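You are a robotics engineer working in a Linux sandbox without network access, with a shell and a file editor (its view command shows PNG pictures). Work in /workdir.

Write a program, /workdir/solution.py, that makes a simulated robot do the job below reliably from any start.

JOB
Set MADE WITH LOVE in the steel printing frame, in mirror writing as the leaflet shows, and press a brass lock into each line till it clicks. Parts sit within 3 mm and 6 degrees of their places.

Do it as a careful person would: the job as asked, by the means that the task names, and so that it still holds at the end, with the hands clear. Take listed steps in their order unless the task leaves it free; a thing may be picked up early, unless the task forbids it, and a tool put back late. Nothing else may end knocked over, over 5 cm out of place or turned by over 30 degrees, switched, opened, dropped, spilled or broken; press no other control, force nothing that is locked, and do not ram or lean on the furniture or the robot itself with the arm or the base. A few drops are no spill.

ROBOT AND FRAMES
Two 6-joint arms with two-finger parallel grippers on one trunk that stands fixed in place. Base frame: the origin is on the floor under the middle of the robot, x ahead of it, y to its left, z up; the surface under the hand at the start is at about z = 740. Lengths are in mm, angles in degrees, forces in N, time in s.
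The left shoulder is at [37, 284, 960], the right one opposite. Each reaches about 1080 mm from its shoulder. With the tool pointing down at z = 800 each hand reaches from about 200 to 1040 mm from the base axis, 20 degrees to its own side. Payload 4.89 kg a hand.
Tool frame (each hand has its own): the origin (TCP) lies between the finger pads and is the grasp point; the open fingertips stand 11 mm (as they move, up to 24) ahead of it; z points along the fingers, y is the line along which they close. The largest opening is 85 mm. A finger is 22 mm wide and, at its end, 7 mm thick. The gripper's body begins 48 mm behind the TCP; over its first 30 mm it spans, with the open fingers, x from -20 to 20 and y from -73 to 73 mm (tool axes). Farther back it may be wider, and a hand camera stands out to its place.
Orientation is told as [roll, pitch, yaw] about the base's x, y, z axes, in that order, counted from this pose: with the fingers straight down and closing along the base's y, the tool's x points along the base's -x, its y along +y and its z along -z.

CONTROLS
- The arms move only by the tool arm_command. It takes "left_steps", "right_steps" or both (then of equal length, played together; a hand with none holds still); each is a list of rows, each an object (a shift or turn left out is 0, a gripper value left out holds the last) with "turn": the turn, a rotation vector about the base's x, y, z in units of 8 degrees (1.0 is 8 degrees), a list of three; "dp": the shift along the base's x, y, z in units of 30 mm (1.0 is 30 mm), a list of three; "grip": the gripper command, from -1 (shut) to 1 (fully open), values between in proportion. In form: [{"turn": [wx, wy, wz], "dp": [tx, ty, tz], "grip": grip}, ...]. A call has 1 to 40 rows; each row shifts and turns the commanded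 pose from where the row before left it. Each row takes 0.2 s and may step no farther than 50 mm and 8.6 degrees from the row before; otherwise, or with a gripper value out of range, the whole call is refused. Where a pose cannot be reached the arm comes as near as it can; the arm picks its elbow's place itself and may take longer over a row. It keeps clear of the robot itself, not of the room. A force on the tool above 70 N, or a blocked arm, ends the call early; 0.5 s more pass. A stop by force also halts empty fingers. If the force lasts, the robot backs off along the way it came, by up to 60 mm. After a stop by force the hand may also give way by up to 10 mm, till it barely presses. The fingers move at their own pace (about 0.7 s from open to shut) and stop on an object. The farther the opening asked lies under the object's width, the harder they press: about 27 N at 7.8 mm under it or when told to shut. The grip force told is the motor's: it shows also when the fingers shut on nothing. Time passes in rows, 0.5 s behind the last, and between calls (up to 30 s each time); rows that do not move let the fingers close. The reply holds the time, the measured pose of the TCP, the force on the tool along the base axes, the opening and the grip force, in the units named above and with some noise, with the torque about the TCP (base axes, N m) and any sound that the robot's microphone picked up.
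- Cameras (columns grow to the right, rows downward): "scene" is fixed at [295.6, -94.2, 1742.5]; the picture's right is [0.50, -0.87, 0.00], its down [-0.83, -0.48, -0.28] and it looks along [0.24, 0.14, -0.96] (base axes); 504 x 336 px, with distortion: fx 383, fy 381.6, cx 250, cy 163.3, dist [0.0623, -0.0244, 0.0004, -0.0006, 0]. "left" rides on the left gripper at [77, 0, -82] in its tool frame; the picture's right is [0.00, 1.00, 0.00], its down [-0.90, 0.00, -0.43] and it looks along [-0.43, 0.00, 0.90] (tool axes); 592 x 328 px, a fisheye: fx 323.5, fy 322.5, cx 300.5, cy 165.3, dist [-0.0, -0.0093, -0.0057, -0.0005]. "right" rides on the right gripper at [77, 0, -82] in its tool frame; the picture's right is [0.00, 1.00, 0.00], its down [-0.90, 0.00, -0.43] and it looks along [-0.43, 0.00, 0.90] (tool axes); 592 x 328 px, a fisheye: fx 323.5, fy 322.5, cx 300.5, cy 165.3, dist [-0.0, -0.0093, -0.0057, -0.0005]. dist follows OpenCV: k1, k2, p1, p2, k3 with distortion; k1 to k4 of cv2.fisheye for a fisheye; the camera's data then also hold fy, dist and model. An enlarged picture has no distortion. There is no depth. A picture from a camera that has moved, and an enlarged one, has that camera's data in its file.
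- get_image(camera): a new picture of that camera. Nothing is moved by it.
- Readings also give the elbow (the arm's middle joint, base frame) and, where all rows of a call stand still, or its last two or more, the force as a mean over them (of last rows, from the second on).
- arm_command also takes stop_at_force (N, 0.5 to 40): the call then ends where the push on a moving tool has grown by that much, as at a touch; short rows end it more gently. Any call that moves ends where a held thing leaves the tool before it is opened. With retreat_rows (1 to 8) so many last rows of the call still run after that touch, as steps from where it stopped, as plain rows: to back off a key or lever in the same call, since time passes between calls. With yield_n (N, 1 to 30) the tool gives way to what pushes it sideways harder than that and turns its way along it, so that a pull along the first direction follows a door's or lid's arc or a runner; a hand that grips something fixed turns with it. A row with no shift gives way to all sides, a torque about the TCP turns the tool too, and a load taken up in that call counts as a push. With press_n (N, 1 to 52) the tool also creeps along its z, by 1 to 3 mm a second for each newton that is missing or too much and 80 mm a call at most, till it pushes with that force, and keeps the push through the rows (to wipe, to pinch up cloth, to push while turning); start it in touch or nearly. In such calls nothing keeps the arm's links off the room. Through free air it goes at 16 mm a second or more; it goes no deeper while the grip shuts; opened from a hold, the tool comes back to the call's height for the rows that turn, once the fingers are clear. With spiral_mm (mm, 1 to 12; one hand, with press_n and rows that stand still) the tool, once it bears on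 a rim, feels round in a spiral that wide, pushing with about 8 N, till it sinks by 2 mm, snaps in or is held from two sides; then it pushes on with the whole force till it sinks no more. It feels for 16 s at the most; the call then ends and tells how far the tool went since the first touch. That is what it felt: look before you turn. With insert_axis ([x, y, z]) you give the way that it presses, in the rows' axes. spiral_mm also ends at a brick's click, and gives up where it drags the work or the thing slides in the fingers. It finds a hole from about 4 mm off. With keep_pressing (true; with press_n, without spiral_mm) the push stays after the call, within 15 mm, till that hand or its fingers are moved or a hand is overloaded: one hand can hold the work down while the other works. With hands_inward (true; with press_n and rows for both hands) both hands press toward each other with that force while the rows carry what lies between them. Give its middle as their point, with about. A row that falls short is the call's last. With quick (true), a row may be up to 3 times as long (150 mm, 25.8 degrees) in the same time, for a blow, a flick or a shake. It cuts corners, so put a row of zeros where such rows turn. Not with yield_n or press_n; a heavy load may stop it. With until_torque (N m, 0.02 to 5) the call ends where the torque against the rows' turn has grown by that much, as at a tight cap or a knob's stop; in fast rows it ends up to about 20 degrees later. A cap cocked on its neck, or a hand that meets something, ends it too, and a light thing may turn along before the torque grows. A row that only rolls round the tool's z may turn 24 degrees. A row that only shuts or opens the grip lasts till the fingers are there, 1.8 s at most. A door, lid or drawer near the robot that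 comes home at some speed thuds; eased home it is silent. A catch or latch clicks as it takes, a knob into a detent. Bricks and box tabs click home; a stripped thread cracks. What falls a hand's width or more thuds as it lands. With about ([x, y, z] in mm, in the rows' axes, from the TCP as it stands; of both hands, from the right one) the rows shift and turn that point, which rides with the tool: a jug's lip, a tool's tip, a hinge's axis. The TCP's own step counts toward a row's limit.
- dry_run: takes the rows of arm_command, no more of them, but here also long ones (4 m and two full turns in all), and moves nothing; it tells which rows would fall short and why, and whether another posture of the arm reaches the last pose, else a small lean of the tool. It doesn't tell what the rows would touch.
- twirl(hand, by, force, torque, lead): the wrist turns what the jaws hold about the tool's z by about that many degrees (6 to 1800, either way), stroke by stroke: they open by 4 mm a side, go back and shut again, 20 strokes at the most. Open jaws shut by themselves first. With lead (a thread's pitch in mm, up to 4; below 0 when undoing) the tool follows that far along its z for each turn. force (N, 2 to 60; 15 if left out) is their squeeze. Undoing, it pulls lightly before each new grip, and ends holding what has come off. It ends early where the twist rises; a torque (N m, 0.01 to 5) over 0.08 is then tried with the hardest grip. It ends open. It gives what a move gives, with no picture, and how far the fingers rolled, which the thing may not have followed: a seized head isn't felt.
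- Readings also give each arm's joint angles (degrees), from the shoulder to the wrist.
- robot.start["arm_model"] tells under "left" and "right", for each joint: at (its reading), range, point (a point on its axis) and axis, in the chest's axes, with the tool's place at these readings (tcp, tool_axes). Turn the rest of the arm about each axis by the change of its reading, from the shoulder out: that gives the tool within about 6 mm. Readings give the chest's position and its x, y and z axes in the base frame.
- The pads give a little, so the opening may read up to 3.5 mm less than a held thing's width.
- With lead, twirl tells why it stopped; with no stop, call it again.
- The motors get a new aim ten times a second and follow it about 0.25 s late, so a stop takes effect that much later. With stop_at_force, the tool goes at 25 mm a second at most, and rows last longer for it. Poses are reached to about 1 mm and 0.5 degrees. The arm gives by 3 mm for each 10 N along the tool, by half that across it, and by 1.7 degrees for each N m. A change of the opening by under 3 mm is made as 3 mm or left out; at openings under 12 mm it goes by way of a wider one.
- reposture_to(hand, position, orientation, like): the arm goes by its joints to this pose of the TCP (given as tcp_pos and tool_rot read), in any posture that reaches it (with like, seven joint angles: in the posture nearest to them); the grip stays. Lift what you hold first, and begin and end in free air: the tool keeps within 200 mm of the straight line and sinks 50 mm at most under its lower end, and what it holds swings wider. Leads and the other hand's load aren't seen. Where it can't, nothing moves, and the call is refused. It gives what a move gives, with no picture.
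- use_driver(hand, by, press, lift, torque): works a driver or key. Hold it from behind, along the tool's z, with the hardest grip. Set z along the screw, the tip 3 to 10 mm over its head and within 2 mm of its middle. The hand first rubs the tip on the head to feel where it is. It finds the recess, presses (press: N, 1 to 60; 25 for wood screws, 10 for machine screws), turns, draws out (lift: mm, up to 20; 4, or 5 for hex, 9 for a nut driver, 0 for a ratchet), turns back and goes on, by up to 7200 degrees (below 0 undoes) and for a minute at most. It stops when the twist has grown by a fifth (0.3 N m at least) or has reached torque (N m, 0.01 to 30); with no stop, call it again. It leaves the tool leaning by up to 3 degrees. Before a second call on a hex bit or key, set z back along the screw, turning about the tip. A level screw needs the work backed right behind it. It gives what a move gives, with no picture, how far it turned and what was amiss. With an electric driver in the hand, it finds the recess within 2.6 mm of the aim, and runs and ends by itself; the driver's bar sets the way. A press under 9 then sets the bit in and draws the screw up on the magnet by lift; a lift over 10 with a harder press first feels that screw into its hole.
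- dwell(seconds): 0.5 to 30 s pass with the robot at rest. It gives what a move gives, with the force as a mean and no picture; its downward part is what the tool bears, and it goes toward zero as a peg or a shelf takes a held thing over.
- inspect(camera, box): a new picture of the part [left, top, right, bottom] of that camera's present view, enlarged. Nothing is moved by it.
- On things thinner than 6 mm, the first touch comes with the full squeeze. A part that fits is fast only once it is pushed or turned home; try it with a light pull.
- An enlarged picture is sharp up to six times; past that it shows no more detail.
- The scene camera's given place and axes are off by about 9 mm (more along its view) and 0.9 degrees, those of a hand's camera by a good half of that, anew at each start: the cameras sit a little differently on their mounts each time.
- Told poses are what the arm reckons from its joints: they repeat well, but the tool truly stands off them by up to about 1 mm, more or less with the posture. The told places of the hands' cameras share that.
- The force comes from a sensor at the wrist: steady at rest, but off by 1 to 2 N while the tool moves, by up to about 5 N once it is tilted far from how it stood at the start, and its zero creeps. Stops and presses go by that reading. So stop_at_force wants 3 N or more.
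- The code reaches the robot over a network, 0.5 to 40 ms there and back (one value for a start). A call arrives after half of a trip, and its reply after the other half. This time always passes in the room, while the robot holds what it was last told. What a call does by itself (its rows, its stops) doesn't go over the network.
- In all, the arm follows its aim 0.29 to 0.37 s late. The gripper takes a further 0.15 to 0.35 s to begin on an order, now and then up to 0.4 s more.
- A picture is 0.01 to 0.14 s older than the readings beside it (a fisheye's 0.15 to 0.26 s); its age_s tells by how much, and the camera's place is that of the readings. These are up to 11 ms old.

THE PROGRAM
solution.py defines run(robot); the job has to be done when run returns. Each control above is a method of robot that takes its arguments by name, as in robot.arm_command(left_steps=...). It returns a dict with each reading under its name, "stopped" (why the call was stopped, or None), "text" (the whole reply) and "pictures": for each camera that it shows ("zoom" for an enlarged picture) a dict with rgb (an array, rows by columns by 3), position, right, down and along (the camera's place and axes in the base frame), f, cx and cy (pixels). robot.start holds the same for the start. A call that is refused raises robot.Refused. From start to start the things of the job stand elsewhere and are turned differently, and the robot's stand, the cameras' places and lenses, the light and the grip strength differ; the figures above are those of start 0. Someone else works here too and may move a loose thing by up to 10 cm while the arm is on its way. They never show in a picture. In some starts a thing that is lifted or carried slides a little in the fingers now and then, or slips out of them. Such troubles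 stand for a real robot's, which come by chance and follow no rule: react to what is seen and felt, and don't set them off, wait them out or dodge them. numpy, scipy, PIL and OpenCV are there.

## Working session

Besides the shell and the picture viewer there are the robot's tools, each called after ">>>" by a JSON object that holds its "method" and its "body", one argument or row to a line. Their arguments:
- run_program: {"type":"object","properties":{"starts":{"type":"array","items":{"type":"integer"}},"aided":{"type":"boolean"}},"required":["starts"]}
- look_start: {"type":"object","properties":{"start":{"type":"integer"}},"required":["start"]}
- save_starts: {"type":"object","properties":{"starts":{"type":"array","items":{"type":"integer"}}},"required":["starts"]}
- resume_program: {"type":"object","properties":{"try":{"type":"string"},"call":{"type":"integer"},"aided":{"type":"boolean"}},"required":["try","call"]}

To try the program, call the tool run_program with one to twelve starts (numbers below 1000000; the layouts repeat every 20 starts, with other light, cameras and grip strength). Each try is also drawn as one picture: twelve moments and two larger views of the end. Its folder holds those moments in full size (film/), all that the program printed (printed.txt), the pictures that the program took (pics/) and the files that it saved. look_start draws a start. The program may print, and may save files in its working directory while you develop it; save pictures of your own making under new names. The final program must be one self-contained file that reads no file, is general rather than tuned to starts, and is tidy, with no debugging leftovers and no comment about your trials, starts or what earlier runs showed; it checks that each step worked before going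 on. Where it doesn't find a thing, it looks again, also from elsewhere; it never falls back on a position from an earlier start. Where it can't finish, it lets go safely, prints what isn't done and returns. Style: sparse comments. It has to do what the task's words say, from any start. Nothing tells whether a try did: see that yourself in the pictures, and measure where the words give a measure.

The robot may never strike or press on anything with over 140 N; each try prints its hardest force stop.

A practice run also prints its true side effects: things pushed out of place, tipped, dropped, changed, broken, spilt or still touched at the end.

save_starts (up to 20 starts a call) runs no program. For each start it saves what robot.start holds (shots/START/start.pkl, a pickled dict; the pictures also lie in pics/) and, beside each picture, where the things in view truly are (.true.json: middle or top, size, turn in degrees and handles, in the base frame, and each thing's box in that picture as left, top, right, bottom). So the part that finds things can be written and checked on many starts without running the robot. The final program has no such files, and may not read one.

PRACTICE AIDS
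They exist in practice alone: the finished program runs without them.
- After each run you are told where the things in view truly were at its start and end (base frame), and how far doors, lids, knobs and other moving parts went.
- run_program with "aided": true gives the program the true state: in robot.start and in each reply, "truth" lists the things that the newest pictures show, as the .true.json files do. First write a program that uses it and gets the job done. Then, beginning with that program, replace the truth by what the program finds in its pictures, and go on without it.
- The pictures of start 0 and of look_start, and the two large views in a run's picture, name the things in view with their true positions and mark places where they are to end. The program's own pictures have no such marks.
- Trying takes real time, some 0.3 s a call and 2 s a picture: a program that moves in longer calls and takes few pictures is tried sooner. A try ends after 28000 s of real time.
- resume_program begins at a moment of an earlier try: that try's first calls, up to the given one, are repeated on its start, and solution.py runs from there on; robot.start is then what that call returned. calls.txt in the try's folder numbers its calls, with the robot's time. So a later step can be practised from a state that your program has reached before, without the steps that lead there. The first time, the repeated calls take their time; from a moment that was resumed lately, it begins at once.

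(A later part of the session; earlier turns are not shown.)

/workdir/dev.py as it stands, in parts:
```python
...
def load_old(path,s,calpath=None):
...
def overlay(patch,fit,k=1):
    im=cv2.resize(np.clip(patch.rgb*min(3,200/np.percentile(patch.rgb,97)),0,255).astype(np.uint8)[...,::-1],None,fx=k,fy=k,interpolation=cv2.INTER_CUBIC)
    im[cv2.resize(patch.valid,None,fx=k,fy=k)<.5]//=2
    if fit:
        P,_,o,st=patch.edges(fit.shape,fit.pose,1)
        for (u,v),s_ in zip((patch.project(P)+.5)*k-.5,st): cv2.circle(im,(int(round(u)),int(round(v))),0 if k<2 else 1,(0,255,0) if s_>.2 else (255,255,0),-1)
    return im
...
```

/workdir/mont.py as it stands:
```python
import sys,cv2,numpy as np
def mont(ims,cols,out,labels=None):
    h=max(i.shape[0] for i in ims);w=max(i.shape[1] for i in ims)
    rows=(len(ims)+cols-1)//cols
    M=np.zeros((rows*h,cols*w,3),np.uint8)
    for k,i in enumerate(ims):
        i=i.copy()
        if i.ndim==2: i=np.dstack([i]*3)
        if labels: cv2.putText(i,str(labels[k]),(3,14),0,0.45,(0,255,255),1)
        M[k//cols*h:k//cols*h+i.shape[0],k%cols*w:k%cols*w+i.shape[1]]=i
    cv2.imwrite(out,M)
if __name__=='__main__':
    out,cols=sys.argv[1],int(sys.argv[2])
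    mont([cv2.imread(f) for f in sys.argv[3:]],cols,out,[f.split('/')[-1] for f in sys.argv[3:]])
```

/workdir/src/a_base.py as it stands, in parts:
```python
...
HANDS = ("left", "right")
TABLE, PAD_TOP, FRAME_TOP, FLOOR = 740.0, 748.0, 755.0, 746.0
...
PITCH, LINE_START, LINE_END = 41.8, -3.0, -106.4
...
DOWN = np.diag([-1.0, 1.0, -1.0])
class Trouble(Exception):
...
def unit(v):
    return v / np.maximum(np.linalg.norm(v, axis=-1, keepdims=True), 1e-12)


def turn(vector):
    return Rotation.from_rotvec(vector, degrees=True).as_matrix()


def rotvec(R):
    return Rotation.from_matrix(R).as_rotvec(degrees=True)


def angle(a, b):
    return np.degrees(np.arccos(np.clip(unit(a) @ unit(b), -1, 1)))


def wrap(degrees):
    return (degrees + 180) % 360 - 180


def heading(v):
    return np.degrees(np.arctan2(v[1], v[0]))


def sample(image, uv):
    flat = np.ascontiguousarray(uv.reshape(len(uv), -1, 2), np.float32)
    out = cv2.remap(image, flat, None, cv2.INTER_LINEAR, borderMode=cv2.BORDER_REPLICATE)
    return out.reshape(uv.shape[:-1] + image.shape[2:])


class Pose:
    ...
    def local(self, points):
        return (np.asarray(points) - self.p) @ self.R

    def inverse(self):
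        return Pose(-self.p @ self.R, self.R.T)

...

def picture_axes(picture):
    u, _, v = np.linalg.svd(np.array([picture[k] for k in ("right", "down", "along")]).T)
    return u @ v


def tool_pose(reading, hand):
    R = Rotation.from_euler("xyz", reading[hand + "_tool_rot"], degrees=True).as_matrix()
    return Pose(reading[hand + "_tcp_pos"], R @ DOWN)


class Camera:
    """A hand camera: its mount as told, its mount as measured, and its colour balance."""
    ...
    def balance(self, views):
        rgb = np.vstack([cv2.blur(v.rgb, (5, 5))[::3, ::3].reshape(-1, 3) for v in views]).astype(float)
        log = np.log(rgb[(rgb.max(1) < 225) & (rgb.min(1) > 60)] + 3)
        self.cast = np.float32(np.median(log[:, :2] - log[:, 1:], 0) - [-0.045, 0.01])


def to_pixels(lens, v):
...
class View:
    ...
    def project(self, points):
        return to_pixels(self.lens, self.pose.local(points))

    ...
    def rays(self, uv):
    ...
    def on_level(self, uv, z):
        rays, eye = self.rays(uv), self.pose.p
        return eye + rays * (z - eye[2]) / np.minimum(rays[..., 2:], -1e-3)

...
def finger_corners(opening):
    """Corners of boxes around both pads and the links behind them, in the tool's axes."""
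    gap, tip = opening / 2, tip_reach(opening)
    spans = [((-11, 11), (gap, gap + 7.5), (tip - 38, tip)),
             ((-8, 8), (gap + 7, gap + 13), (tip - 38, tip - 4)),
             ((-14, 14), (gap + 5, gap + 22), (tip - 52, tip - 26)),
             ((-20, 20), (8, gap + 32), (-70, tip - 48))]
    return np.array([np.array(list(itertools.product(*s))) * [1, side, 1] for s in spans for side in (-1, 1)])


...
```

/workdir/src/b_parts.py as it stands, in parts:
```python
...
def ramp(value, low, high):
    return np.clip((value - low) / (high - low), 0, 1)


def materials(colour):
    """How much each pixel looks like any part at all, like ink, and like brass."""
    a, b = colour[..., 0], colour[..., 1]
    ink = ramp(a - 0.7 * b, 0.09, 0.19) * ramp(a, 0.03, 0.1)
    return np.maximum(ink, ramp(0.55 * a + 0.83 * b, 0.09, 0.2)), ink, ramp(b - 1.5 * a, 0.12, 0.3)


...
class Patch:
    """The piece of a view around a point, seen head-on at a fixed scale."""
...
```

View /workdir/view/a.png

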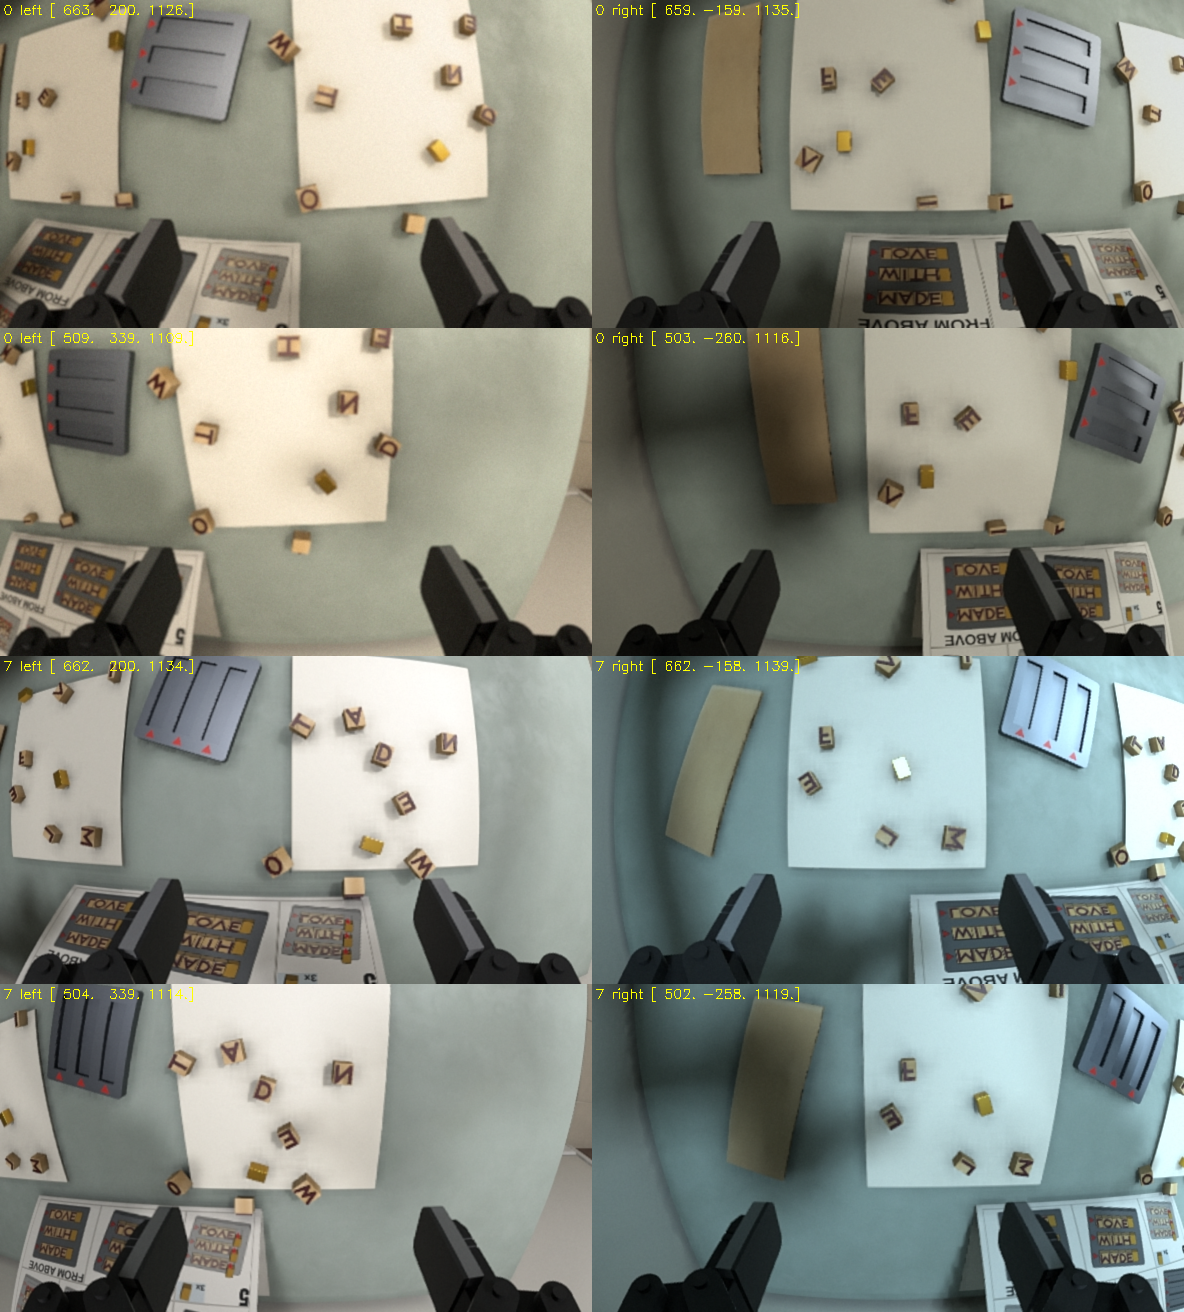

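```bash
cd /workdir && ls runs/005_start4/film runs/006_start7/film && python - <<'E'
from dev import *
ims=[];lb=[]
for s in (0,7):
    V,cams,fr=load_old(f'runs/006_start{s}/log.pkl',s)
    for v in V:
        if 'brass' in v.name: 
            p=Patch(v,np.array(v.truth['centre'],float)); ims.append(overlay(p,None,2)[60:300,60:300]); lb.append(v.name[:4]+str(v.rgb.shape[:2]))
L=pickle.load(open('runs/005_start4/log.pkl','rb'))
print([(p['name'],p['rgb'].shape[:2]) for p in L])
for p in L:
    if 'lock' in p['name'] or 'press' in p['name'] or 'touch' in p['name']:
        ims.append(cv2.resize(p['rgb'][...,::-1],(240,240)));lb.append(p['name'])
mont(ims,5,'view/a.png',lb)
E
```

```text
runs/005_start4/film:
00_0s.png
01_12s.png
02_29s.png
03_42s.png
04_61s.png
05_72s.png
06_90s.png
07_103s.png
08_123s.png
09_137s.png
10_163s.png
11_180s.png

runs/006_start7/film:
00_0s.png
01_5s.png
02_13s.png
03_18s.png
04_24s.png
05_31s.png
06_31s.png
07_37s.png
08_44s.png
09_50s.png
10_56s.png
11_58s.png
0 left 4 4 [530.02   4.27 754.32] -101.37 0.15 [-1.51  2.74 13.51] [None, None]
0 right 4 4 [529.84   3.49 755.1 ] -101.67 0.11 [0.67 0.29 4.92] [array([528.,   2., 755.]), array([529.,  -0., 755.])]
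7 left 4 4 [562.05  48.1  755.01] -18.5 0.11 [-1.54  2.91  6.59] [array([559.,  49., 755.]), None]
7 right 3 4 [562.03  47.97 754.51] -18.01 0.1 [0.63 2.19 1.95] [None, array([563.,  44., 755.])]
[('letter m block top', (592, 592)), ('letter m block obl', (592, 592)), ('letter m block pre', (592, 592)), ('letter m block hover', (592, 592)), ('letter m block low', (592, 592)), ('letter m block after', (592, 592)), ('letter a block top', (592, 592)), ('letter a block obl', (592, 592)), ('letter a block pre', (592, 592)), ('letter a block hover', (592, 592)), ('letter a block low', (592, 592)), ('letter a block after', (592, 592)), ('letter d block top', (592, 592)), ('letter d block obl', (592, 592)), ('letter d block pre', (592, 592)), ('letter d block hover', (592, 592)), ('letter d block low', (592, 592)), ('letter d block after', (592, 592)), ('letter e block top', (592, 592)), ('letter e block obl', (592, 592)), ('letter e block pre', (592, 592)), ('letter e block hover', (592, 592)), ('letter e block low', (592, 592)), ('letter e block after', (592, 592)), ('brass lock top', (592, 592)), ('brass lock obl', (592, 592)), ('brass lock pre', (592, 592)), ('brass lock hover', (592, 592)), ('brass lock low', (592, 592)), ('brass lock touch', (592, 592)), ('brass lock pressed', (592, 592)), ('brass lock after', (592, 592))]
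```

View /workdir/view/a.png

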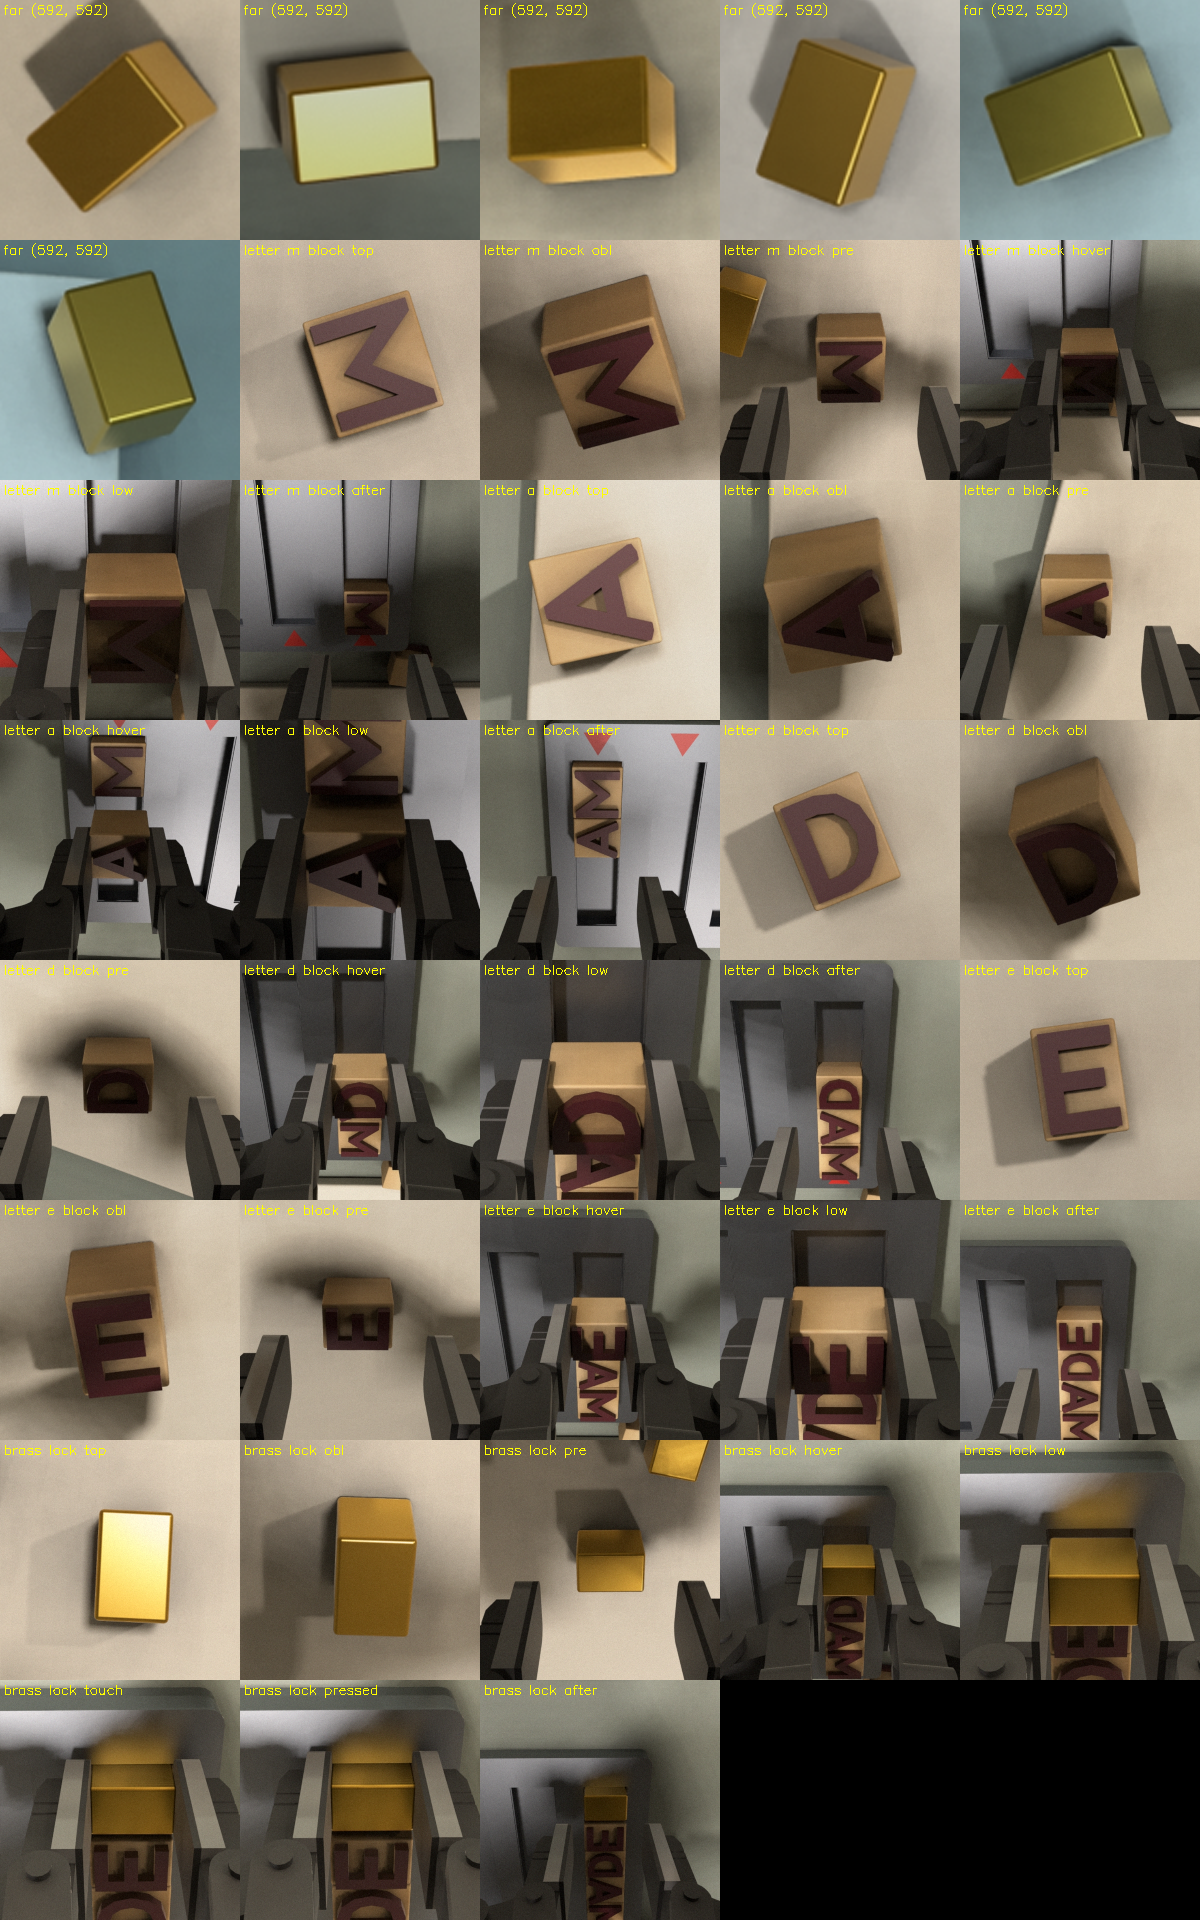

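View /workdir/runs/005_start4/film.png

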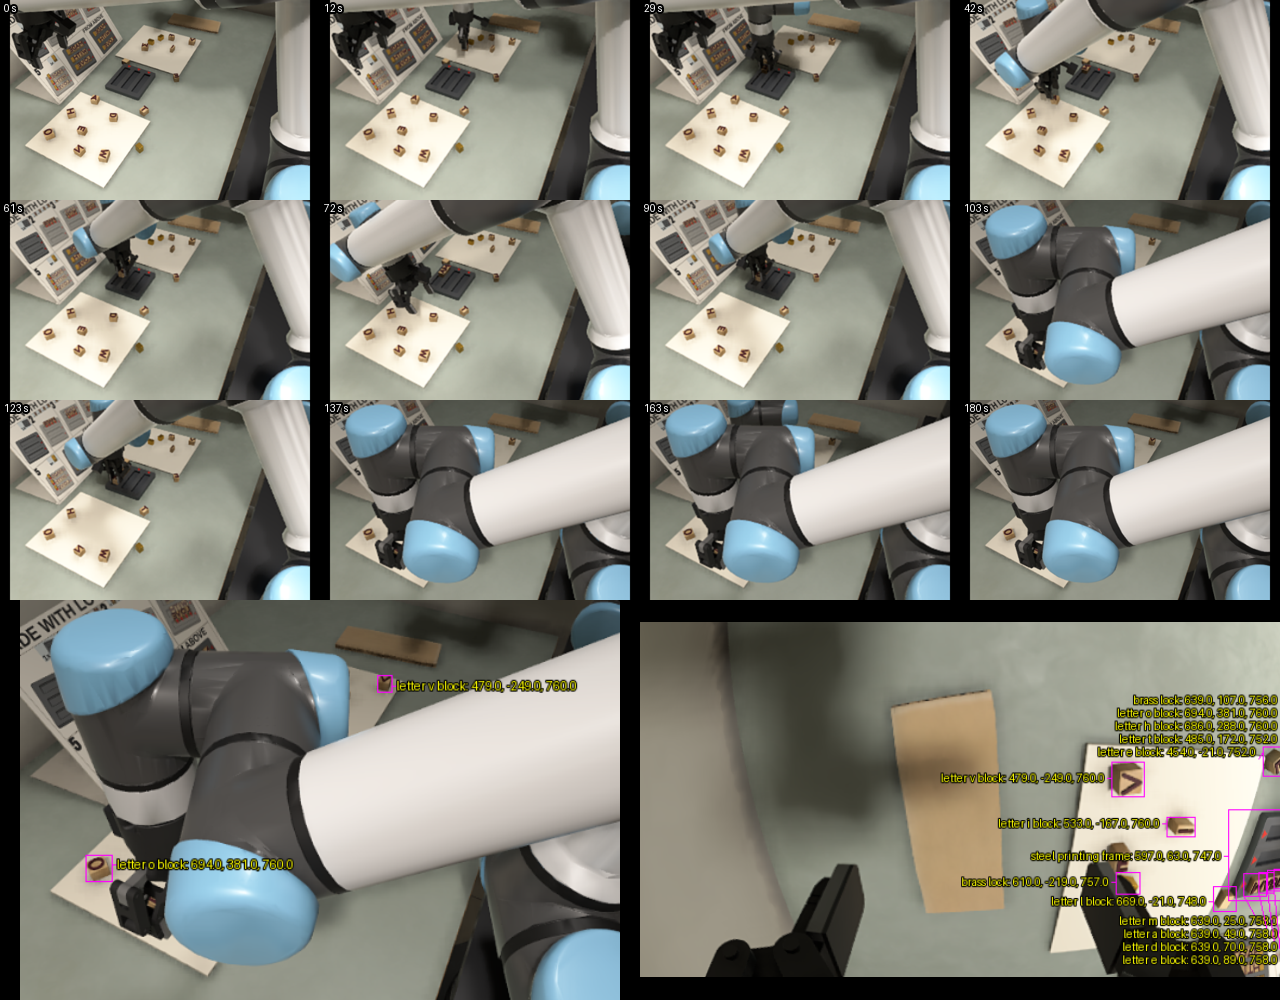

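```bash
cd /workdir && python - <<'E'
import re
s=open('src/a_base.py').read()
s=s.replace('''def picture_axes(picture):
    u, _, v = np.linalg.svd(np.array([picture[k] for k in ("right", "down", "along")]).T)
    return u @ v
''','''def picture_axes(picture):
    return axes_of([picture[k] for k in ("right", "down", "along")])
''')
s=s.replace('''def sample(image, uv):''','''def axes_of(vectors):
    u, _, v = np.linalg.svd(np.array(vectors).T)
    return u @ v


def sample(image, uv):''')
open('src/a_base.py','w').write(s)
E
cat > src/c_hand.py <<'E'


# ---------------------------------------------------------------- arms

class Box:
    def __init__(self, pose, half):
        self.pose, self.half = pose, np.array(half, float)
        self.corners = pose(CORNERS * self.half)


def ground(level):
    return Box(Pose([600, 0, level - 100], np.eye(3)), [2000, 2000, 100])


def hand_outline(opening, shut=None):
    """Corners of boxes around the hand and wrist, for the fingers' whole way from opening to shut."""
    fingers = finger_corners(opening)
    if shut is not None:
        fingers = np.concatenate([fingers, finger_corners(shut)], 1)
    rest = [((-38, 38), (-42, 42), (-200, -72)), ((30, 100), (-25, 25), (-115, -68)), ((-62, 62), (-62, 62), (-290, -195))]
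    return [*fingers, *(np.array(list(itertools.product(*span))) for span in rest)]


def clearance(tools, outline, obstacles):
    """For each pose of the tool, the least gap between its boxes and the obstacles (separating axes)."""
    low, high = (np.array([f(corners, 0) for corners in outline]) for f in (np.min, np.max))
    p, R = np.array([t.p for t in tools]), np.array([t.R for t in tools])
    least = np.full(len(tools), np.inf)
    for box in obstacles:
        sides, centre = box.pose.R.T @ R, np.einsum("ni,nij->nj", box.pose.p - p, R)
        crossed = np.cross(sides[:, :, None], np.eye(3)).reshape(-1, 9, 3) + 1e-6
        axes = unit(np.concatenate([sides, crossed, np.broadcast_to(np.eye(3), sides.shape)], 1))
        apart = np.abs(axes @ centre[..., None] - axes @ (low + high).T / 2) - np.abs(axes) @ (high - low).T / 2
        apart -= (np.abs(axes @ sides.transpose(0, 2, 1)) @ box.half)[..., None]
        least = np.minimum(least, apart.max(1).min(1))
    return least


class Kinematics:
    def __init__(self, start, side):
        model, chest = start["arm_model"][side], Pose(start["chest position"], axes_of(start["chest axes"]))
        used = np.linalg.norm(model["axis"], axis=1) > 0.5
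        self.rest, self.limits, points, axes = (np.array(model[k])[used] for k in ("at", "range", "point", "axis"))
        self.points, self.axes = chest(points), unit(axes) @ chest.R.T
        self.tool = chest @ Pose(model["tcp"], axes_of(model["tool_axes"]))

    def forward(self, joints):
        pose, points, axes = Pose(np.zeros(3), np.eye(3)), [], []
        for point, axis, R in zip(self.points, self.axes, turn(self.axes * (joints - self.rest)[:, None])):
            points.append(pose(point))
            axes.append(pose.R @ axis)
            pose = pose @ Pose(point - R @ point, R)
        return pose @ self.tool, np.array(points), np.array(axes)

    def solve(self, target):
        """Joint angles that come nearest to the target, and whether they reach it with room to spare."""
        joints = self.rest.copy()
        for _ in range(25):
            pose, points, axes = self.forward(joints)
            error = np.r_[target.p - pose.p, 300 * (target.R[:, 2] - pose.R[:, 2])]
            if np.linalg.norm(error) < 0.05:
                break
            rates = np.radians(np.c_[np.cross(axes, pose.p - points), 300 * np.cross(axes, pose.R[:, 2])])[:5]
            step = np.linalg.solve(rates @ rates.T + 0.02 * np.eye(5), rates @ error)
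            joints[:5] += step * 20 / max(20, np.abs(step).max())
        twist = heading(pose.R.T @ target.R[:, 0]) * np.sign(axes[5] @ pose.R[:, 2])
        joints[5] = wrap(joints[5] + twist)
        spare = np.minimum(joints - self.limits[:, 0], self.limits[:, 1] - joints)
        return joints, np.linalg.norm(error) < 1 and (spare > [10, 10, 15, 10, 10, 6]).all() and points[3:5, 2].min() > TABLE + 105

    def reaches(self, *targets):
        return all(self.solve(target)[1] for target in targets)

    def path(self, poses, pace):
        """Straight lines through the poses, turning the way that the joints can, in steps of one row."""
        path, joints = [poses[0]], [self.solve(pose)[0] for pose in poses]
        for start, end, first, last in zip(poses, poses[1:], joints, joints[1:]):
            turns = [self.forward(q)[0].R for q in np.linspace(first, last, 9)]
            sweep = 8 * max(np.linalg.norm(rotvec(b @ a.T)) for a, b in zip(turns, turns[1:]))
            count = int(max(np.linalg.norm(end.p - start.p) / pace, sweep / 8)) + 1
            for t in np.arange(1, count) / count:
                path.append(Pose(start.p + t * (end.p - start.p), self.forward(first + t * (last - first))[0].R))
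            path.append(end)
        return path


class Hand:
    def __init__(self, robot, side):
        self.robot, self.side, self.state = robot, side, robot.start
        self.sign = 1 if side == "left" else -1
        self.arm, self.camera = Kinematics(robot.start, side), Camera(robot.start, side)
        self.load = None

    @property
    def tool(self):
        return tool_pose(self.state, self.side)

    @property
    def opening(self):
        return self.state[self.side + "_width"]

    def play(self, rows, **options):
        """Plays rows until they end or are stopped; tells why they were stopped."""
        for first in range(0, len(rows), 40):
            self.state = self.robot.arm_command(**{self.side + "_steps": rows[first:first + 40]}, **options)
            if self.state["stopped"]:
                break
        return self.state["stopped"]

    def move(self, *poses, pace=40, rest=2, **options):
        path = self.arm.path([self.tool, *poses], pace)
        rows = [{"dp": ((b.p - a.p) / 30).tolist(), "turn": (rotvec(b.R @ a.R.T) / 8).tolist()}
                for a, b in zip(path, path[1:])]
        return self.play(rows + [{}] * rest, **options)

    def go(self, *poses, pace=40):
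        """A move through free air that has to arrive."""
        for way in (poses, poses[-1:]):
            stopped = self.move(*way, pace=pace)
            if stopped:
                raise Trouble(f"the {self.side} arm was stopped: {stopped}")
            miss = poses[-1].inverse() @ self.tool
            if np.linalg.norm(miss.p) < 2.5 and np.linalg.norm(rotvec(miss.R)) < 2:
                return
        raise Trouble(f"the {self.side} arm fell short")

    def travel(self, target, obstacles):
        """Goes to the target by the lowest way that keeps clear of the obstacles."""
        start, outline, ways = self.tool, hand_outline(self.opening), []
        if self.load:
            outline.append(self.load.pose(self.load.shape.extremes))
        wanted = min(12, *clearance([start, target], outline, obstacles) - 1)
        for lift, back in ((None, 0), (0, 0), (30, 0), (20, 50), (80, 0), (60, 110), (150, 170)):
            level = max(start.p[2], target.p[2]) + (lift or 0)
            vias = [] if lift is None else [Pose([q.p[0] - back, q.p[1], level], q.R) for q in (start, target)]
            gap = clearance(self.arm.path([start, *vias, target], 10), outline, obstacles).min()
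            ways.append((gap, vias))
            if gap >= wanted:
                break
        gap, vias = max(ways, key=lambda way: way[0])
        if gap < min(0, wanted):
            raise Trouble("there is no free way for the hand")
        self.go(*vias, target, pace=30 if self.load else 45)

    def grip(self, opening):
        self.play([{"grip": opening / 42.5 - 1}])

    def view(self, point=None, radius=None):
        """A whole picture, or an enlarged one of the surroundings of a point."""
        if point is None:
            picture = self.robot.get_image(camera=self.side)["pictures"][self.side]
        else:
            seen = (self.tool @ self.camera.mount).local(point)
            size, half = self.camera.size, self.camera.lens["f"] * np.arctan(radius / np.linalg.norm(seen))
            middle = np.clip(to_pixels(self.camera.lens, seen), 0, size)
            box = np.r_[np.maximum(middle - half, 0), np.minimum(middle + half, size)]
            picture = self.robot.inspect(camera=self.side, box=[int(v) for v in box])["pictures"]["zoom"]
        return View(picture, self.camera, self.tool, self.opening)

    def aimed(self, point, distance, yaw, pitch):
        """The tool's pose from which the camera sees the point a little above the picture's middle."""
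        R, mount = turn(Z * yaw) @ turn(Y * pitch) @ DOWN, self.camera.mount
        return Pose(point - R @ mount(distance * unit(Z - 0.1 * Y)), R)
E
cat > exp.py <<'E'

import pickle
def run(robot):
    L,R=Hand(robot,'left'),Hand(robot,'right')
    obs=[ground(790)]
    L.grip(40)
    L.travel(Pose([560,170,900],DOWN),obs)
    print(L.state['text'])
    log=[]
    for yaw in (0,90):
        L.travel(Pose([560,170,900],turn(Z*yaw)@DOWN),obs)
        t=R.aimed(np.array([540,170,990.]),420,90,-62)
        print(R.arm.solve(t),t.p)
        R.travel(t,obs)
        v=R.view(np.array([540,170,990.]),170); log.append((v.lens,v.tool.p,v.tool.R,L.tool.p,L.tool.R))
    pickle.dump(log,open('log.pkl','wb'))
    print(R.state['right_joint angles'])
    R.travel(Pose([430,-430,1000],DOWN),obs)
    for yaw,tilt in ((160,(0,0,0)),(-160,(0,0,0)),(0,(0,50,0)),(180,(0,50,0)),(90,(50,0,0)),(90,(-50,0,0)),(0,(0,-45,0)),(170,(0,-45,0))):
        t=Pose([480,200,830],turn(np.array(tilt,float))@turn(Z*yaw)@DOWN)
        q,ok=L.arm.solve(t)
        if ok:
            try: L.travel(t,obs)
            except Trouble as e: print(e,L.state['text'][-300:])
        print(yaw,tilt,ok,q.round(),L.state['left_joint angles'],(L.tool.p-t.p).round(1),L.state['left_force'],L.state['clock'])
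    print(robot.dry_run(left_steps=[{'dp':[30,0,0]}])['text'])
    print(robot.dry_run(left_steps=[{'dp':[1,0,0]}]))
E
cat src/[a-y]*.py exp.py > solution.py; python -c "
from dev import *
import time
st=pickle.load(open('shots/0/start.pkl','rb'))
for h in HANDS:
  K=Kinematics(st,h); t0=time.time();print(K.solve(tool_pose(st,h)),K.solve(Pose([700,0,780],turn(Z*120)@DOWN)),time.time()-t0)
  t0=time.time();P=K.path([tool_pose(st,h),Pose([700,0,780],turn(Z*120)@DOWN)],10);print(len(P),time.time()-t0,clearance(P,hand_outline(40),[ground(740)])[[0,-1]])
"
```

```text
(array([  9.48,   8.6 , 101.2 , 109.8 ,  90.  ,   9.55]), np.True_) (array([ 23.22,  49.77,  73.05, 122.82,  90.  , 143.2 ]), np.True_) 0.0017130374908447266
35 0.004838705062866211 [242.9  17.5]
(array([-1.77, 14.43, 82.64, 97.07, 90.  , -1.85]), np.True_) (array([ 23.17,  49.71,  73.15, 122.87,  90.  , -96.81]), np.True_) 0.0011284351348876953
45 0.005300998687744141 [318.8  17.5]
```

>>> {"method": "run_program", "body": {
  "starts": [2]
}}

```text
start 2: the program ran to its end; ended at 46 s after 16 calls; force stops 0; side effects: none; picture: runs/007_start2/film.png
truly, at the start (base frame, mm): steel printing frame middle [690.0, 140.0, 747.0], turned 0.0 degrees; letter m block middle [514.0, -173.0, 760.0], turned -59.0 degrees; letter a block middle [602.0, 350.0, 760.0], turned -152.0 degrees; letter d block middle [764.0, 392.0, 760.0], turned -16.0 degrees; letter e block middle [520.0, 316.0, 760.0], turned 176.0 degrees; letter w block middle [731.0, 449.0, 760.0], turned 84.0 degrees; letter i block middle [544.0, -2.0, 760.0], turned 51.0 degrees; letter t block middle [624.0, 253.0, 760.0], turned 119.0 degrees; letter h block middle [703.0, 340.0, 760.0], turned 86.0 degrees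; letter l block middle [624.0, -30.0, 760.0], turned 71.0 degrees; letter o block middle [688.0, 300.0, 760.0], turned 89.0 degrees; letter v block middle [501.0, -37.0, 760.0], turned 13.0 degrees; letter e block middle [544.0, -102.0, 760.0], turned -24.0 degrees; brass lock middle [508.0, 367.0, 757.0], turned -52.0 degrees; brass lock middle [638.0, 23.0, 753.0], turned 156.0 degrees; brass lock middle [699.0, -182.0, 757.0], turned 27.0 degrees
truly, at the end (base frame, mm): steel printing frame middle [690.0, 140.0, 747.0], turned 0.0 degrees; letter m block middle [514.0, -173.0, 760.0], turned -59.0 degrees; letter a block middle [602.0, 350.0, 760.0], turned -152.0 degrees; letter d block middle [764.0, 392.0, 760.0], turned -16.0 degrees; letter e block middle [520.0, 316.0, 760.0], turned 176.0 degrees; letter w block middle [731.0, 449.0, 760.0], turned 84.0 degrees; letter i block middle [544.0, -2.0, 760.0], turned 51.0 degrees; letter t block middle [624.0, 253.0, 760.0], turned 119.0 degrees; letter h block middle [703.0, 340.0, 760.0], turned 86.0 degrees; letter l block middle [624.0, -30.0, 760.0], turned 71.0 degrees; letter o block middle [688.0, 300.0, 760.0], turned 89.0 degrees; letter v block middle [501.0, -37.0, 760.0], turned 13.0 degrees; letter e block middle [544.0, -102.0, 760.0], turned -24.0 degrees; brass lock middle [508.0, 367.0, 757.0], turned -52.0 degrees; brass lock middle [638.0, 23.0, 753.0], turned 156.0 degrees; brass lock middle [699.0, -182.0, 757.0], turned 27.0 degrees
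: [559.6, 169.5, 899.9]
left_tool_rot: [0.0, 0.0, 0.0]
left_force: [0.1, 0.5, -0.1]
left_mean force: [0.48, -0.49, -0.36]
left_torque: [-0.07, 0.02, 0.01]
left_width: 40.0
left_grip_force: 0.1
left_joint angles: [12.7, 16.6, 0.0, 108.5, 125.1, 90.0, 12.7]
left_elbow: [176.9, 386.1, 1366.9]
right_tcp_pos: [539.8, -151.4, 1020.8]
right_tool_rot: [0.0, 0.0, 0.0]
right_force: [-0.2, -0.2, -0.1]
right_mean force: [-0.09, 0.07, 0.01]
right_torque: [0.03, -0.02, 0.0]
right_width: 85.3
right_grip_force: 0.1
right_joint angles: [15.1, 8.1, 0.0, 99.5, 107.6, 90.0, 15.2]
right_elbow: [116.0, -398.0, 1381.0]
left joints allow a turn about the tool's z of: [180.0, -160.0]
chest position: [0.1, -0.3, 960.2]
chest axes: [[1.0, 0.0, 0.0], [0.0, 1.0, 0.0], [0.0, 0.0, 1.0]]
(array([  -7.88231049,    2.03039442,  113.15804651,  100.72788838,
         29.00005136, -106.42554557]), np.True_) [ 540.71157807 -137.83621259 1079.57458974]
(array([  -7.88231049,    2.03039442,  113.15804651,  100.72788838,
         29.00005136, -106.42554557]), np.True_) [ 540.71157807 -137.83621259 1079.57458974]
[-7.9, 1.9, 0.0, 113.1, 100.8, 29.3, -106.2]
160 (0, 0, 0) False [ 11.  14. 126. 140.  90. 171.] [12.7, 16.7, 0.0, 108.3, 124.9, 90.0, 102.5] [ 80.5 -29.8  70. ] [-0.2, -0.1, -0.1] 12.9
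-160 (0, 0, 0) True [  11.   14.  126.  140.   90. -149.] [11.3, 14.2, 0.0, 125.7, 139.6, 90.1, -148.6] [ 0.1 -0.4 -0.5] [0.3, 0.1, 0.0] 25.9
0 (0, 50, 0) True [ 8. 37. 91. 78. 84.  5.] [8.0, 36.9, 0.0, 90.4, 77.4, 83.8, 5.1] [ 0.2 -1.1  0.3] [-0.6, -4.4, -1.6] 31.8
180 (0, 50, 0) False [   8.   37.   91.   78.   84. -175.] [8.0, 36.9, 0.0, 90.4, 77.4, 83.8, 5.1] [ 0.2 -1.1  0.3] [-0.6, -4.4, -1.6] 31.8
90 (50, 0, 0) True [ 31.  31. 107. 106. 131. 133.] [30.5, 30.6, 0.0, 106.7, 106.0, 131.1, 132.7] [0.4 1.7 0.1] [-0.6, 0.3, -1.0] 36.9
90 (-50, 0, 0) True [-14.  18. 136. 138.  42.  69.] [-13.8, 17.8, 0.0, 136.1, 138.5, 41.8, 69.3] [ 0.1 -0.6  0. ] [1.6, -1.7, -0.2] 41.0
0 (0, -45, 0) True [ 18.  31. 147. 222. 102.  13.] [18.0, 31.2, 0.0, 147.1, 221.8, 102.9, 12.9] [-0.3 -0.1 -0.1] [-0.3, 2.7, -1.0] 46.1
170 (0, -45, 0) False [  18.   31.  147.  222.  102. -177.] [18.0, 31.2, 0.0, 147.1, 221.8, 102.9, 12.9] [-0.3 -0.1 -0.1] [-0.3, 2.7, -1.0] 46.1
left hand would fall short: row 1 (row 1: joint 3 at its end (1 is at the shoulder); short by 279.0 mm and 0.0 degrees; no clear posture reaches the last pose from here)
{'stopped': None, 'text': 'every row is in reach', 'every row is in reach': '', 'pictures': {}}
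```

```bash
cd /workdir && python - <<'E'
from dev import *
st=pickle.load(open('shots/2/start.pkl','rb'))
cam=Camera(st,'right'); ims=[]
for lens,p,R,lp,lR in pickle.load(open('runs/007_start2/log.pkl','rb')):
    v=View(lens,cam,Pose(p,R),85); T=Pose(lp,lR)
    im=np.clip((v.rgb[...,::-1]/255.)**.55*255,0,255).astype(np.uint8).copy()
    for c in hand_outline(40):
        cv2.polylines(im,[cv2.convexHull(v.project(T(c)).astype(np.int32))],True,(0,255,0),1)
    ims.append(im)
mont(ims,2,'view/a.png')
E
```

```text
(no output)
```

View /workdir/view/a.png

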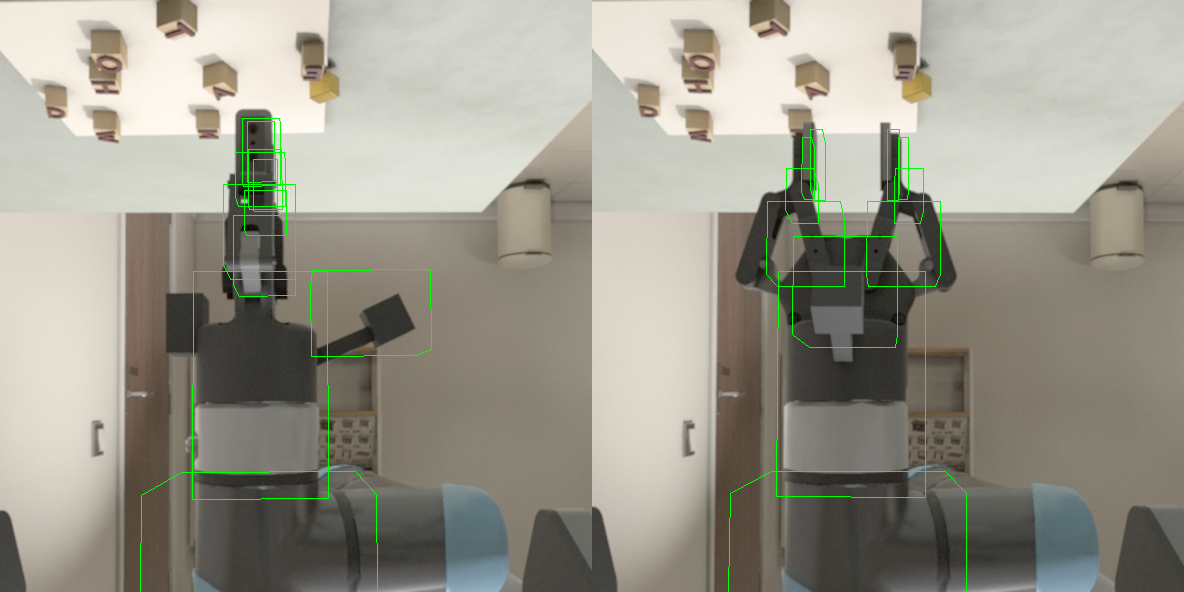

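```bash
cd /workdir && python - <<'E'
s=open('src/a_base.py').read()
s=s.replace('''             ((-14, 14), (gap + 5, gap + 22), (tip - 52, tip - 26)),
             ((-20, 20), (8, gap + 32), (-70, tip - 48))]''','''             ((-14, 14), (gap + 5, gap + 20), (tip - 52, tip - 26)),
             ((-18, 18), (8, gap + 35), (-45, tip - 40)),
             ((-20, 20), (0, 56 + 0.4 * gap), (-80, -42))]''')
open('src/a_base.py','w').write(s)
s=open('src/c_hand.py').read()
s=s.replace('''    rest = [((-38, 38), (-42, 42), (-200, -72)), ((30, 100), (-25, 25), (-115, -68)), ((-62, 62), (-62, 62), (-290, -195))]''','''    rest = [((-38, 38), (-40, 40), (-200, -78)), ((-55, 95), (-20, 20), (-124, -78)), ((-58, 58), (-58, 58), (-290, -195))]''')
open('src/c_hand.py','w').write(s)
E
cat > src/d_scene.py <<'E'


# ---------------------------------------------------------------- the table from above

CELL = 2.0
GRID = np.stack(np.meshgrid(np.arange(260, 940, CELL), np.arange(-620, 640, CELL), indexing="ij"), -1)


def disc(diameter):
    return cv2.getStructuringElement(cv2.MORPH_ELLIPSE, (int(diameter / CELL) | 1,) * 2)


def open_view(view):
    """Which pixels the fingers leave free."""
    free = np.ones(view.rgb.shape[:2], np.uint8)
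    for corners in view.tool(finger_corners(view.opening)):
        cv2.fillConvexPoly(free, cv2.convexHull(view.project(corners).astype(np.int32)), 0)
    return cv2.erode(free, np.ones((13, 13)), borderValue=0)


def from_above(view, image, level, leaflet=None):
    """The image laid onto the grid at this level, and how much each cell of it counts."""
    points, eye = np.dstack([GRID, np.full(GRID.shape[:2], level)]), view.pose.p
    uv = view.project(points)
    weight = sample(open_view(view), uv) * ramp(unit(eye - points)[..., 2], 0.55, 0.85)
    if leaflet:
        start, way = leaflet.pose.local(eye), (points - eye) @ leaflet.pose.R + 1e-9
        enter, leave = np.sort([(side * leaflet.half - start) / way for side in (-1, 1)], axis=0)
        weight *= enter.max(2) > np.minimum(leave.min(2), 1)
    return sample(image, uv), weight.astype(np.float32)


def peaks(score, least, apart):
    found, score = [], score.copy()
    while score.max() > least:
        found.append(GRID[np.unravel_index(score.argmax(), score.shape)])
        score[np.linalg.norm(GRID - found[-1], axis=2) < apart] = 0
    return found


def part_map(views, leaflet):
    """How much each cell looks like a small wooden or brass thing, and how well it was seen."""
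    total = seen = 0
    for view in views:
        solid, weight = from_above(view, materials(view.colour)[0], 758.0, leaflet)
        total, seen = total + solid * weight, seen + weight
    solid = total / (seen + 0.05)
    large = cv2.morphologyEx((solid > 0.4).astype(np.uint8), cv2.MORPH_OPEN, disc(46))
    return cv2.GaussianBlur(solid * (1 - cv2.dilate(large, disc(18))), (0, 0), 4 / CELL), seen


def arrow_rows(views):
    """Middles of three red marks in a row at the lines' pitch, the most often seen first."""
    rows = []
    for view in views:
        a, b = np.moveaxis(view.colour, 2, 0)
        _, _, stats, centres = cv2.connectedComponentsWithStats(((a - 0.7 * b > 0.3) & (b < 0.15)) * open_view(view))
        marks = view.on_level(centres[1:][stats[1:, 4] > 3], FRAME_TOP)
        for middle in marks:
            near = marks[np.abs(np.linalg.norm(marks - middle, axis=1) - PITCH) < 4.5]
            rows += [middle for one, other in itertools.combinations(near, 2) if np.linalg.norm(one + other - 2 * middle) < 5]
    found = []
    for row in sorted(rows, key=lambda row: -sum(np.linalg.norm(row - other) < 15 for other in rows)):
        if all(np.linalg.norm(row - other) > 25 for other in found):
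            found.append(row)
    return found


def find_leaflet(views):
    """A box behind the standing leaflet's face, from print that is matched between views."""
    sift, features, points = cv2.SIFT_create(contrastThreshold=0.015), [], []
    for view in views:
        keys, looks = sift.detectAndCompute(cv2.cvtColor(view.rgb, cv2.COLOR_RGB2GRAY), open_view(view))
        if len(keys) > 2:
            features.append((view.pose.p, view.rays([key.pt for key in keys]), looks))
    for (eye1, rays1, looks1), (eye2, rays2, looks2) in itertools.combinations(features, 2):
        for best, second in cv2.BFMatcher().knnMatch(looks1, looks2, k=2):
            one, other = rays1[best.queryIdx], rays2[best.trainIdx]
            if best.distance < 0.85 * second.distance and angle(one, other) > 12:
                far, _, miss = np.linalg.solve(np.c_[one, -other, unit(np.cross(one, other))], eye2 - eye1)
                if far > 0 and abs(miss) < 3:
                    points.append(eye1 + far * one)
    points = np.reshape(points, (-1, 3))
    points = points[(points[:, 2] > TABLE + 10) & (points[:, 2] < TABLE + 400)]
    high, on = points[points[:, 2] > TABLE + 45], np.zeros(len(points), bool)
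    if len(high) < 12:
        return None
    for a, b, c in high[np.random.default_rng(0).integers(len(high), size=(600, 3))]:
        normal = unit(np.cross(b - a, c - a))
        near = np.abs((points - a) @ normal) < 4
        if 0.05 < abs(normal[2]) < 0.85 and near.sum() > on.sum():
            on = near
    if on.sum() < 20:
        return None
    for _ in range(3):
        middle = points[on].mean(0)
        normal = np.linalg.svd(points[on] - middle, full_matrices=False)[2][2]
        on = np.abs((points - middle) @ normal) < 4
    normal *= np.sign(normal[2])
    along = unit(np.cross(Z, normal))
    face = Pose(middle, np.c_[along, np.cross(normal, along), normal])
    spread = face.local(points[on])
    spread = spread[cKDTree(spread).query(spread, k=6)[0][:, -1] < 45]
    low = np.array([spread[:, 0].min() - 35, (TABLE - 30 - middle[2]) / face.R[2, 1], -60])
    high = np.array([spread[:, 0].max() + 35, spread[:, 1].max() + 120, 0])
    return Box(Pose(face((low + high) / 2), face.R), (high - low) / 2)
E
cat > exp.py <<'E'

import pickle
def run(robot):
    hands={h:Hand(robot,h) for h in HANDS}
    obs=[ground(790)]
    log=[]; T={}
    def note(r):
        for t in r.get('truth',[]): T[(t['name'],tuple(t['centre']))]=t
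    note(robot.start)
    def rec(hand,name,*a):
        v=hand.view(*a); log.append(dict(v.lens,hand=hand.side,name=name,tcp=hand.tool.p,Rt=hand.tool.R,width=hand.opening,point=a[0] if a else None)); return v
    views={h:[] for h in HANDS}
    park=lambda hand: hand.travel(Pose([430,hand.sign*470,1000],DOWN),obs)
    park(hands['right'])
    for h,hand in hands.items():
        hand.grip(85)
        for x,y,pitch in ((320,250,0),(470,250,0),(590,330,-8),(590,120,-8))[::hand.sign]:
            R=turn(Y*pitch)@DOWN
            hand.travel(Pose([x,hand.sign*y+20,1130]-R@hand.camera.mount.p,R),obs)
            views[h].append(rec(hand,'over'))
        note(hand.state)
        hand.camera.balance(views[h]); park(hand)
    allv=views['left']+views['right']
    rows=arrow_rows(allv); print('rows',np.round(rows))
    F=[t for t in T.values() if 'frame' in t['name']][0]
    mid=np.r_[F['centre'][:2],755]+turn(Z*F['yaw'])@[62,0,0]
    for h,hand in hands.items():
        for yaw,pitch,dist in [(0,20,300),(-70,0,230),(0,28,200),(70,0,230)]:
            hand.travel(hand.aimed(mid,dist,yaw,pitch),obs); rec(hand,'cal',mid,70)
        park(hand)
    parts=[np.array(t['centre'],float) for t in T.values() if 'frame' not in t['name']]
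    score,seen=part_map(allv,find_leaflet(allv))
    spots=[np.r_[p,758] for p in peaks(score,0.35,24)]
    spare=[p for p in spots if min(np.linalg.norm((p-q)[:2]) for q in parts)>20 and p[0]<800]
    print('spare',np.round(spare))
    tr=[t for t in T.values() if 'frame' not in t['name']]+[None]*9
    for h,hand in hands.items():
        for p,t in zip(parts+spare[:3],tr):
            if (p[1]>F['centre'][1])!=(h=='left'): continue
            hand.travel(hand.aimed(p,230,0,0),obs); rec(hand,'near',p,36); log[-1]['truth']=t
            if t is None or t['tilt'] or 'brass' in t['name'] or t['name'][7] in 'ie':
                for yaw,pitch in ((80,-12),(-80,-12))[:2 if t and t['tilt'] else 1]:
                    hand.travel(hand.aimed(p,190,yaw,pitch),obs); rec(hand,'near',p,36); log[-1]['truth']=t
        park(hand)
    log.append(dict(name='truth',all=list(T.values())))
    pickle.dump(log,open('log.pkl','wb'))
E
cat src/[a-y]*.py exp.py > solution.py; python - <<'E'
from dev import *
import time
ims=[]
for s in (0,7):
    V,cams,fr=load_old(f'runs/006_start{s}/log.pkl',s)
    O=[v for v in V if v.name[:4]=='over']
    t0=time.time();print(np.round(arrow_rows(O))); Lf=find_leaflet(O); print(Lf and (Lf.pose.p,Lf.half,Lf.pose.R[:,2]),time.time()-t0)
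    sc,seen=part_map(O,Lf); P=peaks(sc,.35,24); print(len(P),time.time()-t0)
    im=np.dstack([np.clip(seen*40,0,120),sc*255,sc*255]).astype(np.uint8)
    for p in P: cv2.circle(im,(int((p[1]+620)/2),int((p[0]-260)/2)),10,(0,0,255),1)
    ims.append(im)
mont(ims,2,'view/a.png')
E
```

```text
0 left 4 4 [530.02   4.27 754.32] -101.37 0.15 [-1.51  2.74 13.51] [None, None]
0 right 4 4 [529.84   3.49 755.1 ] -101.67 0.11 [0.67 0.29 4.92] [array([528.,   2., 755.]), array([529.,  -0., 755.])]
[[530.  -5. 755.]]
(array([832.78, -33.36, 803.2 ]), array([188.61, 125.07,  30.  ]), array([-0.86,  0.03,  0.5 ])) 0.3246922492980957
25 0.8981852531433105
7 left 4 4 [562.05  48.1  755.01] -18.5 0.11 [-1.54  2.91  6.59] [array([559.,  49., 755.]), None]
7 right 3 4 [562.03  47.97 754.51] -18.01 0.1 [0.63 2.19 1.95] [None, array([563.,  44., 755.])]
[[566.  47. 755.]]
(array([835.82, 227.56, 807.48]), array([ 76.06, 127.59,  30.  ]), array([-0.88,  0.  ,  0.48])) 0.28591275215148926
38 0.9014239311218262
```

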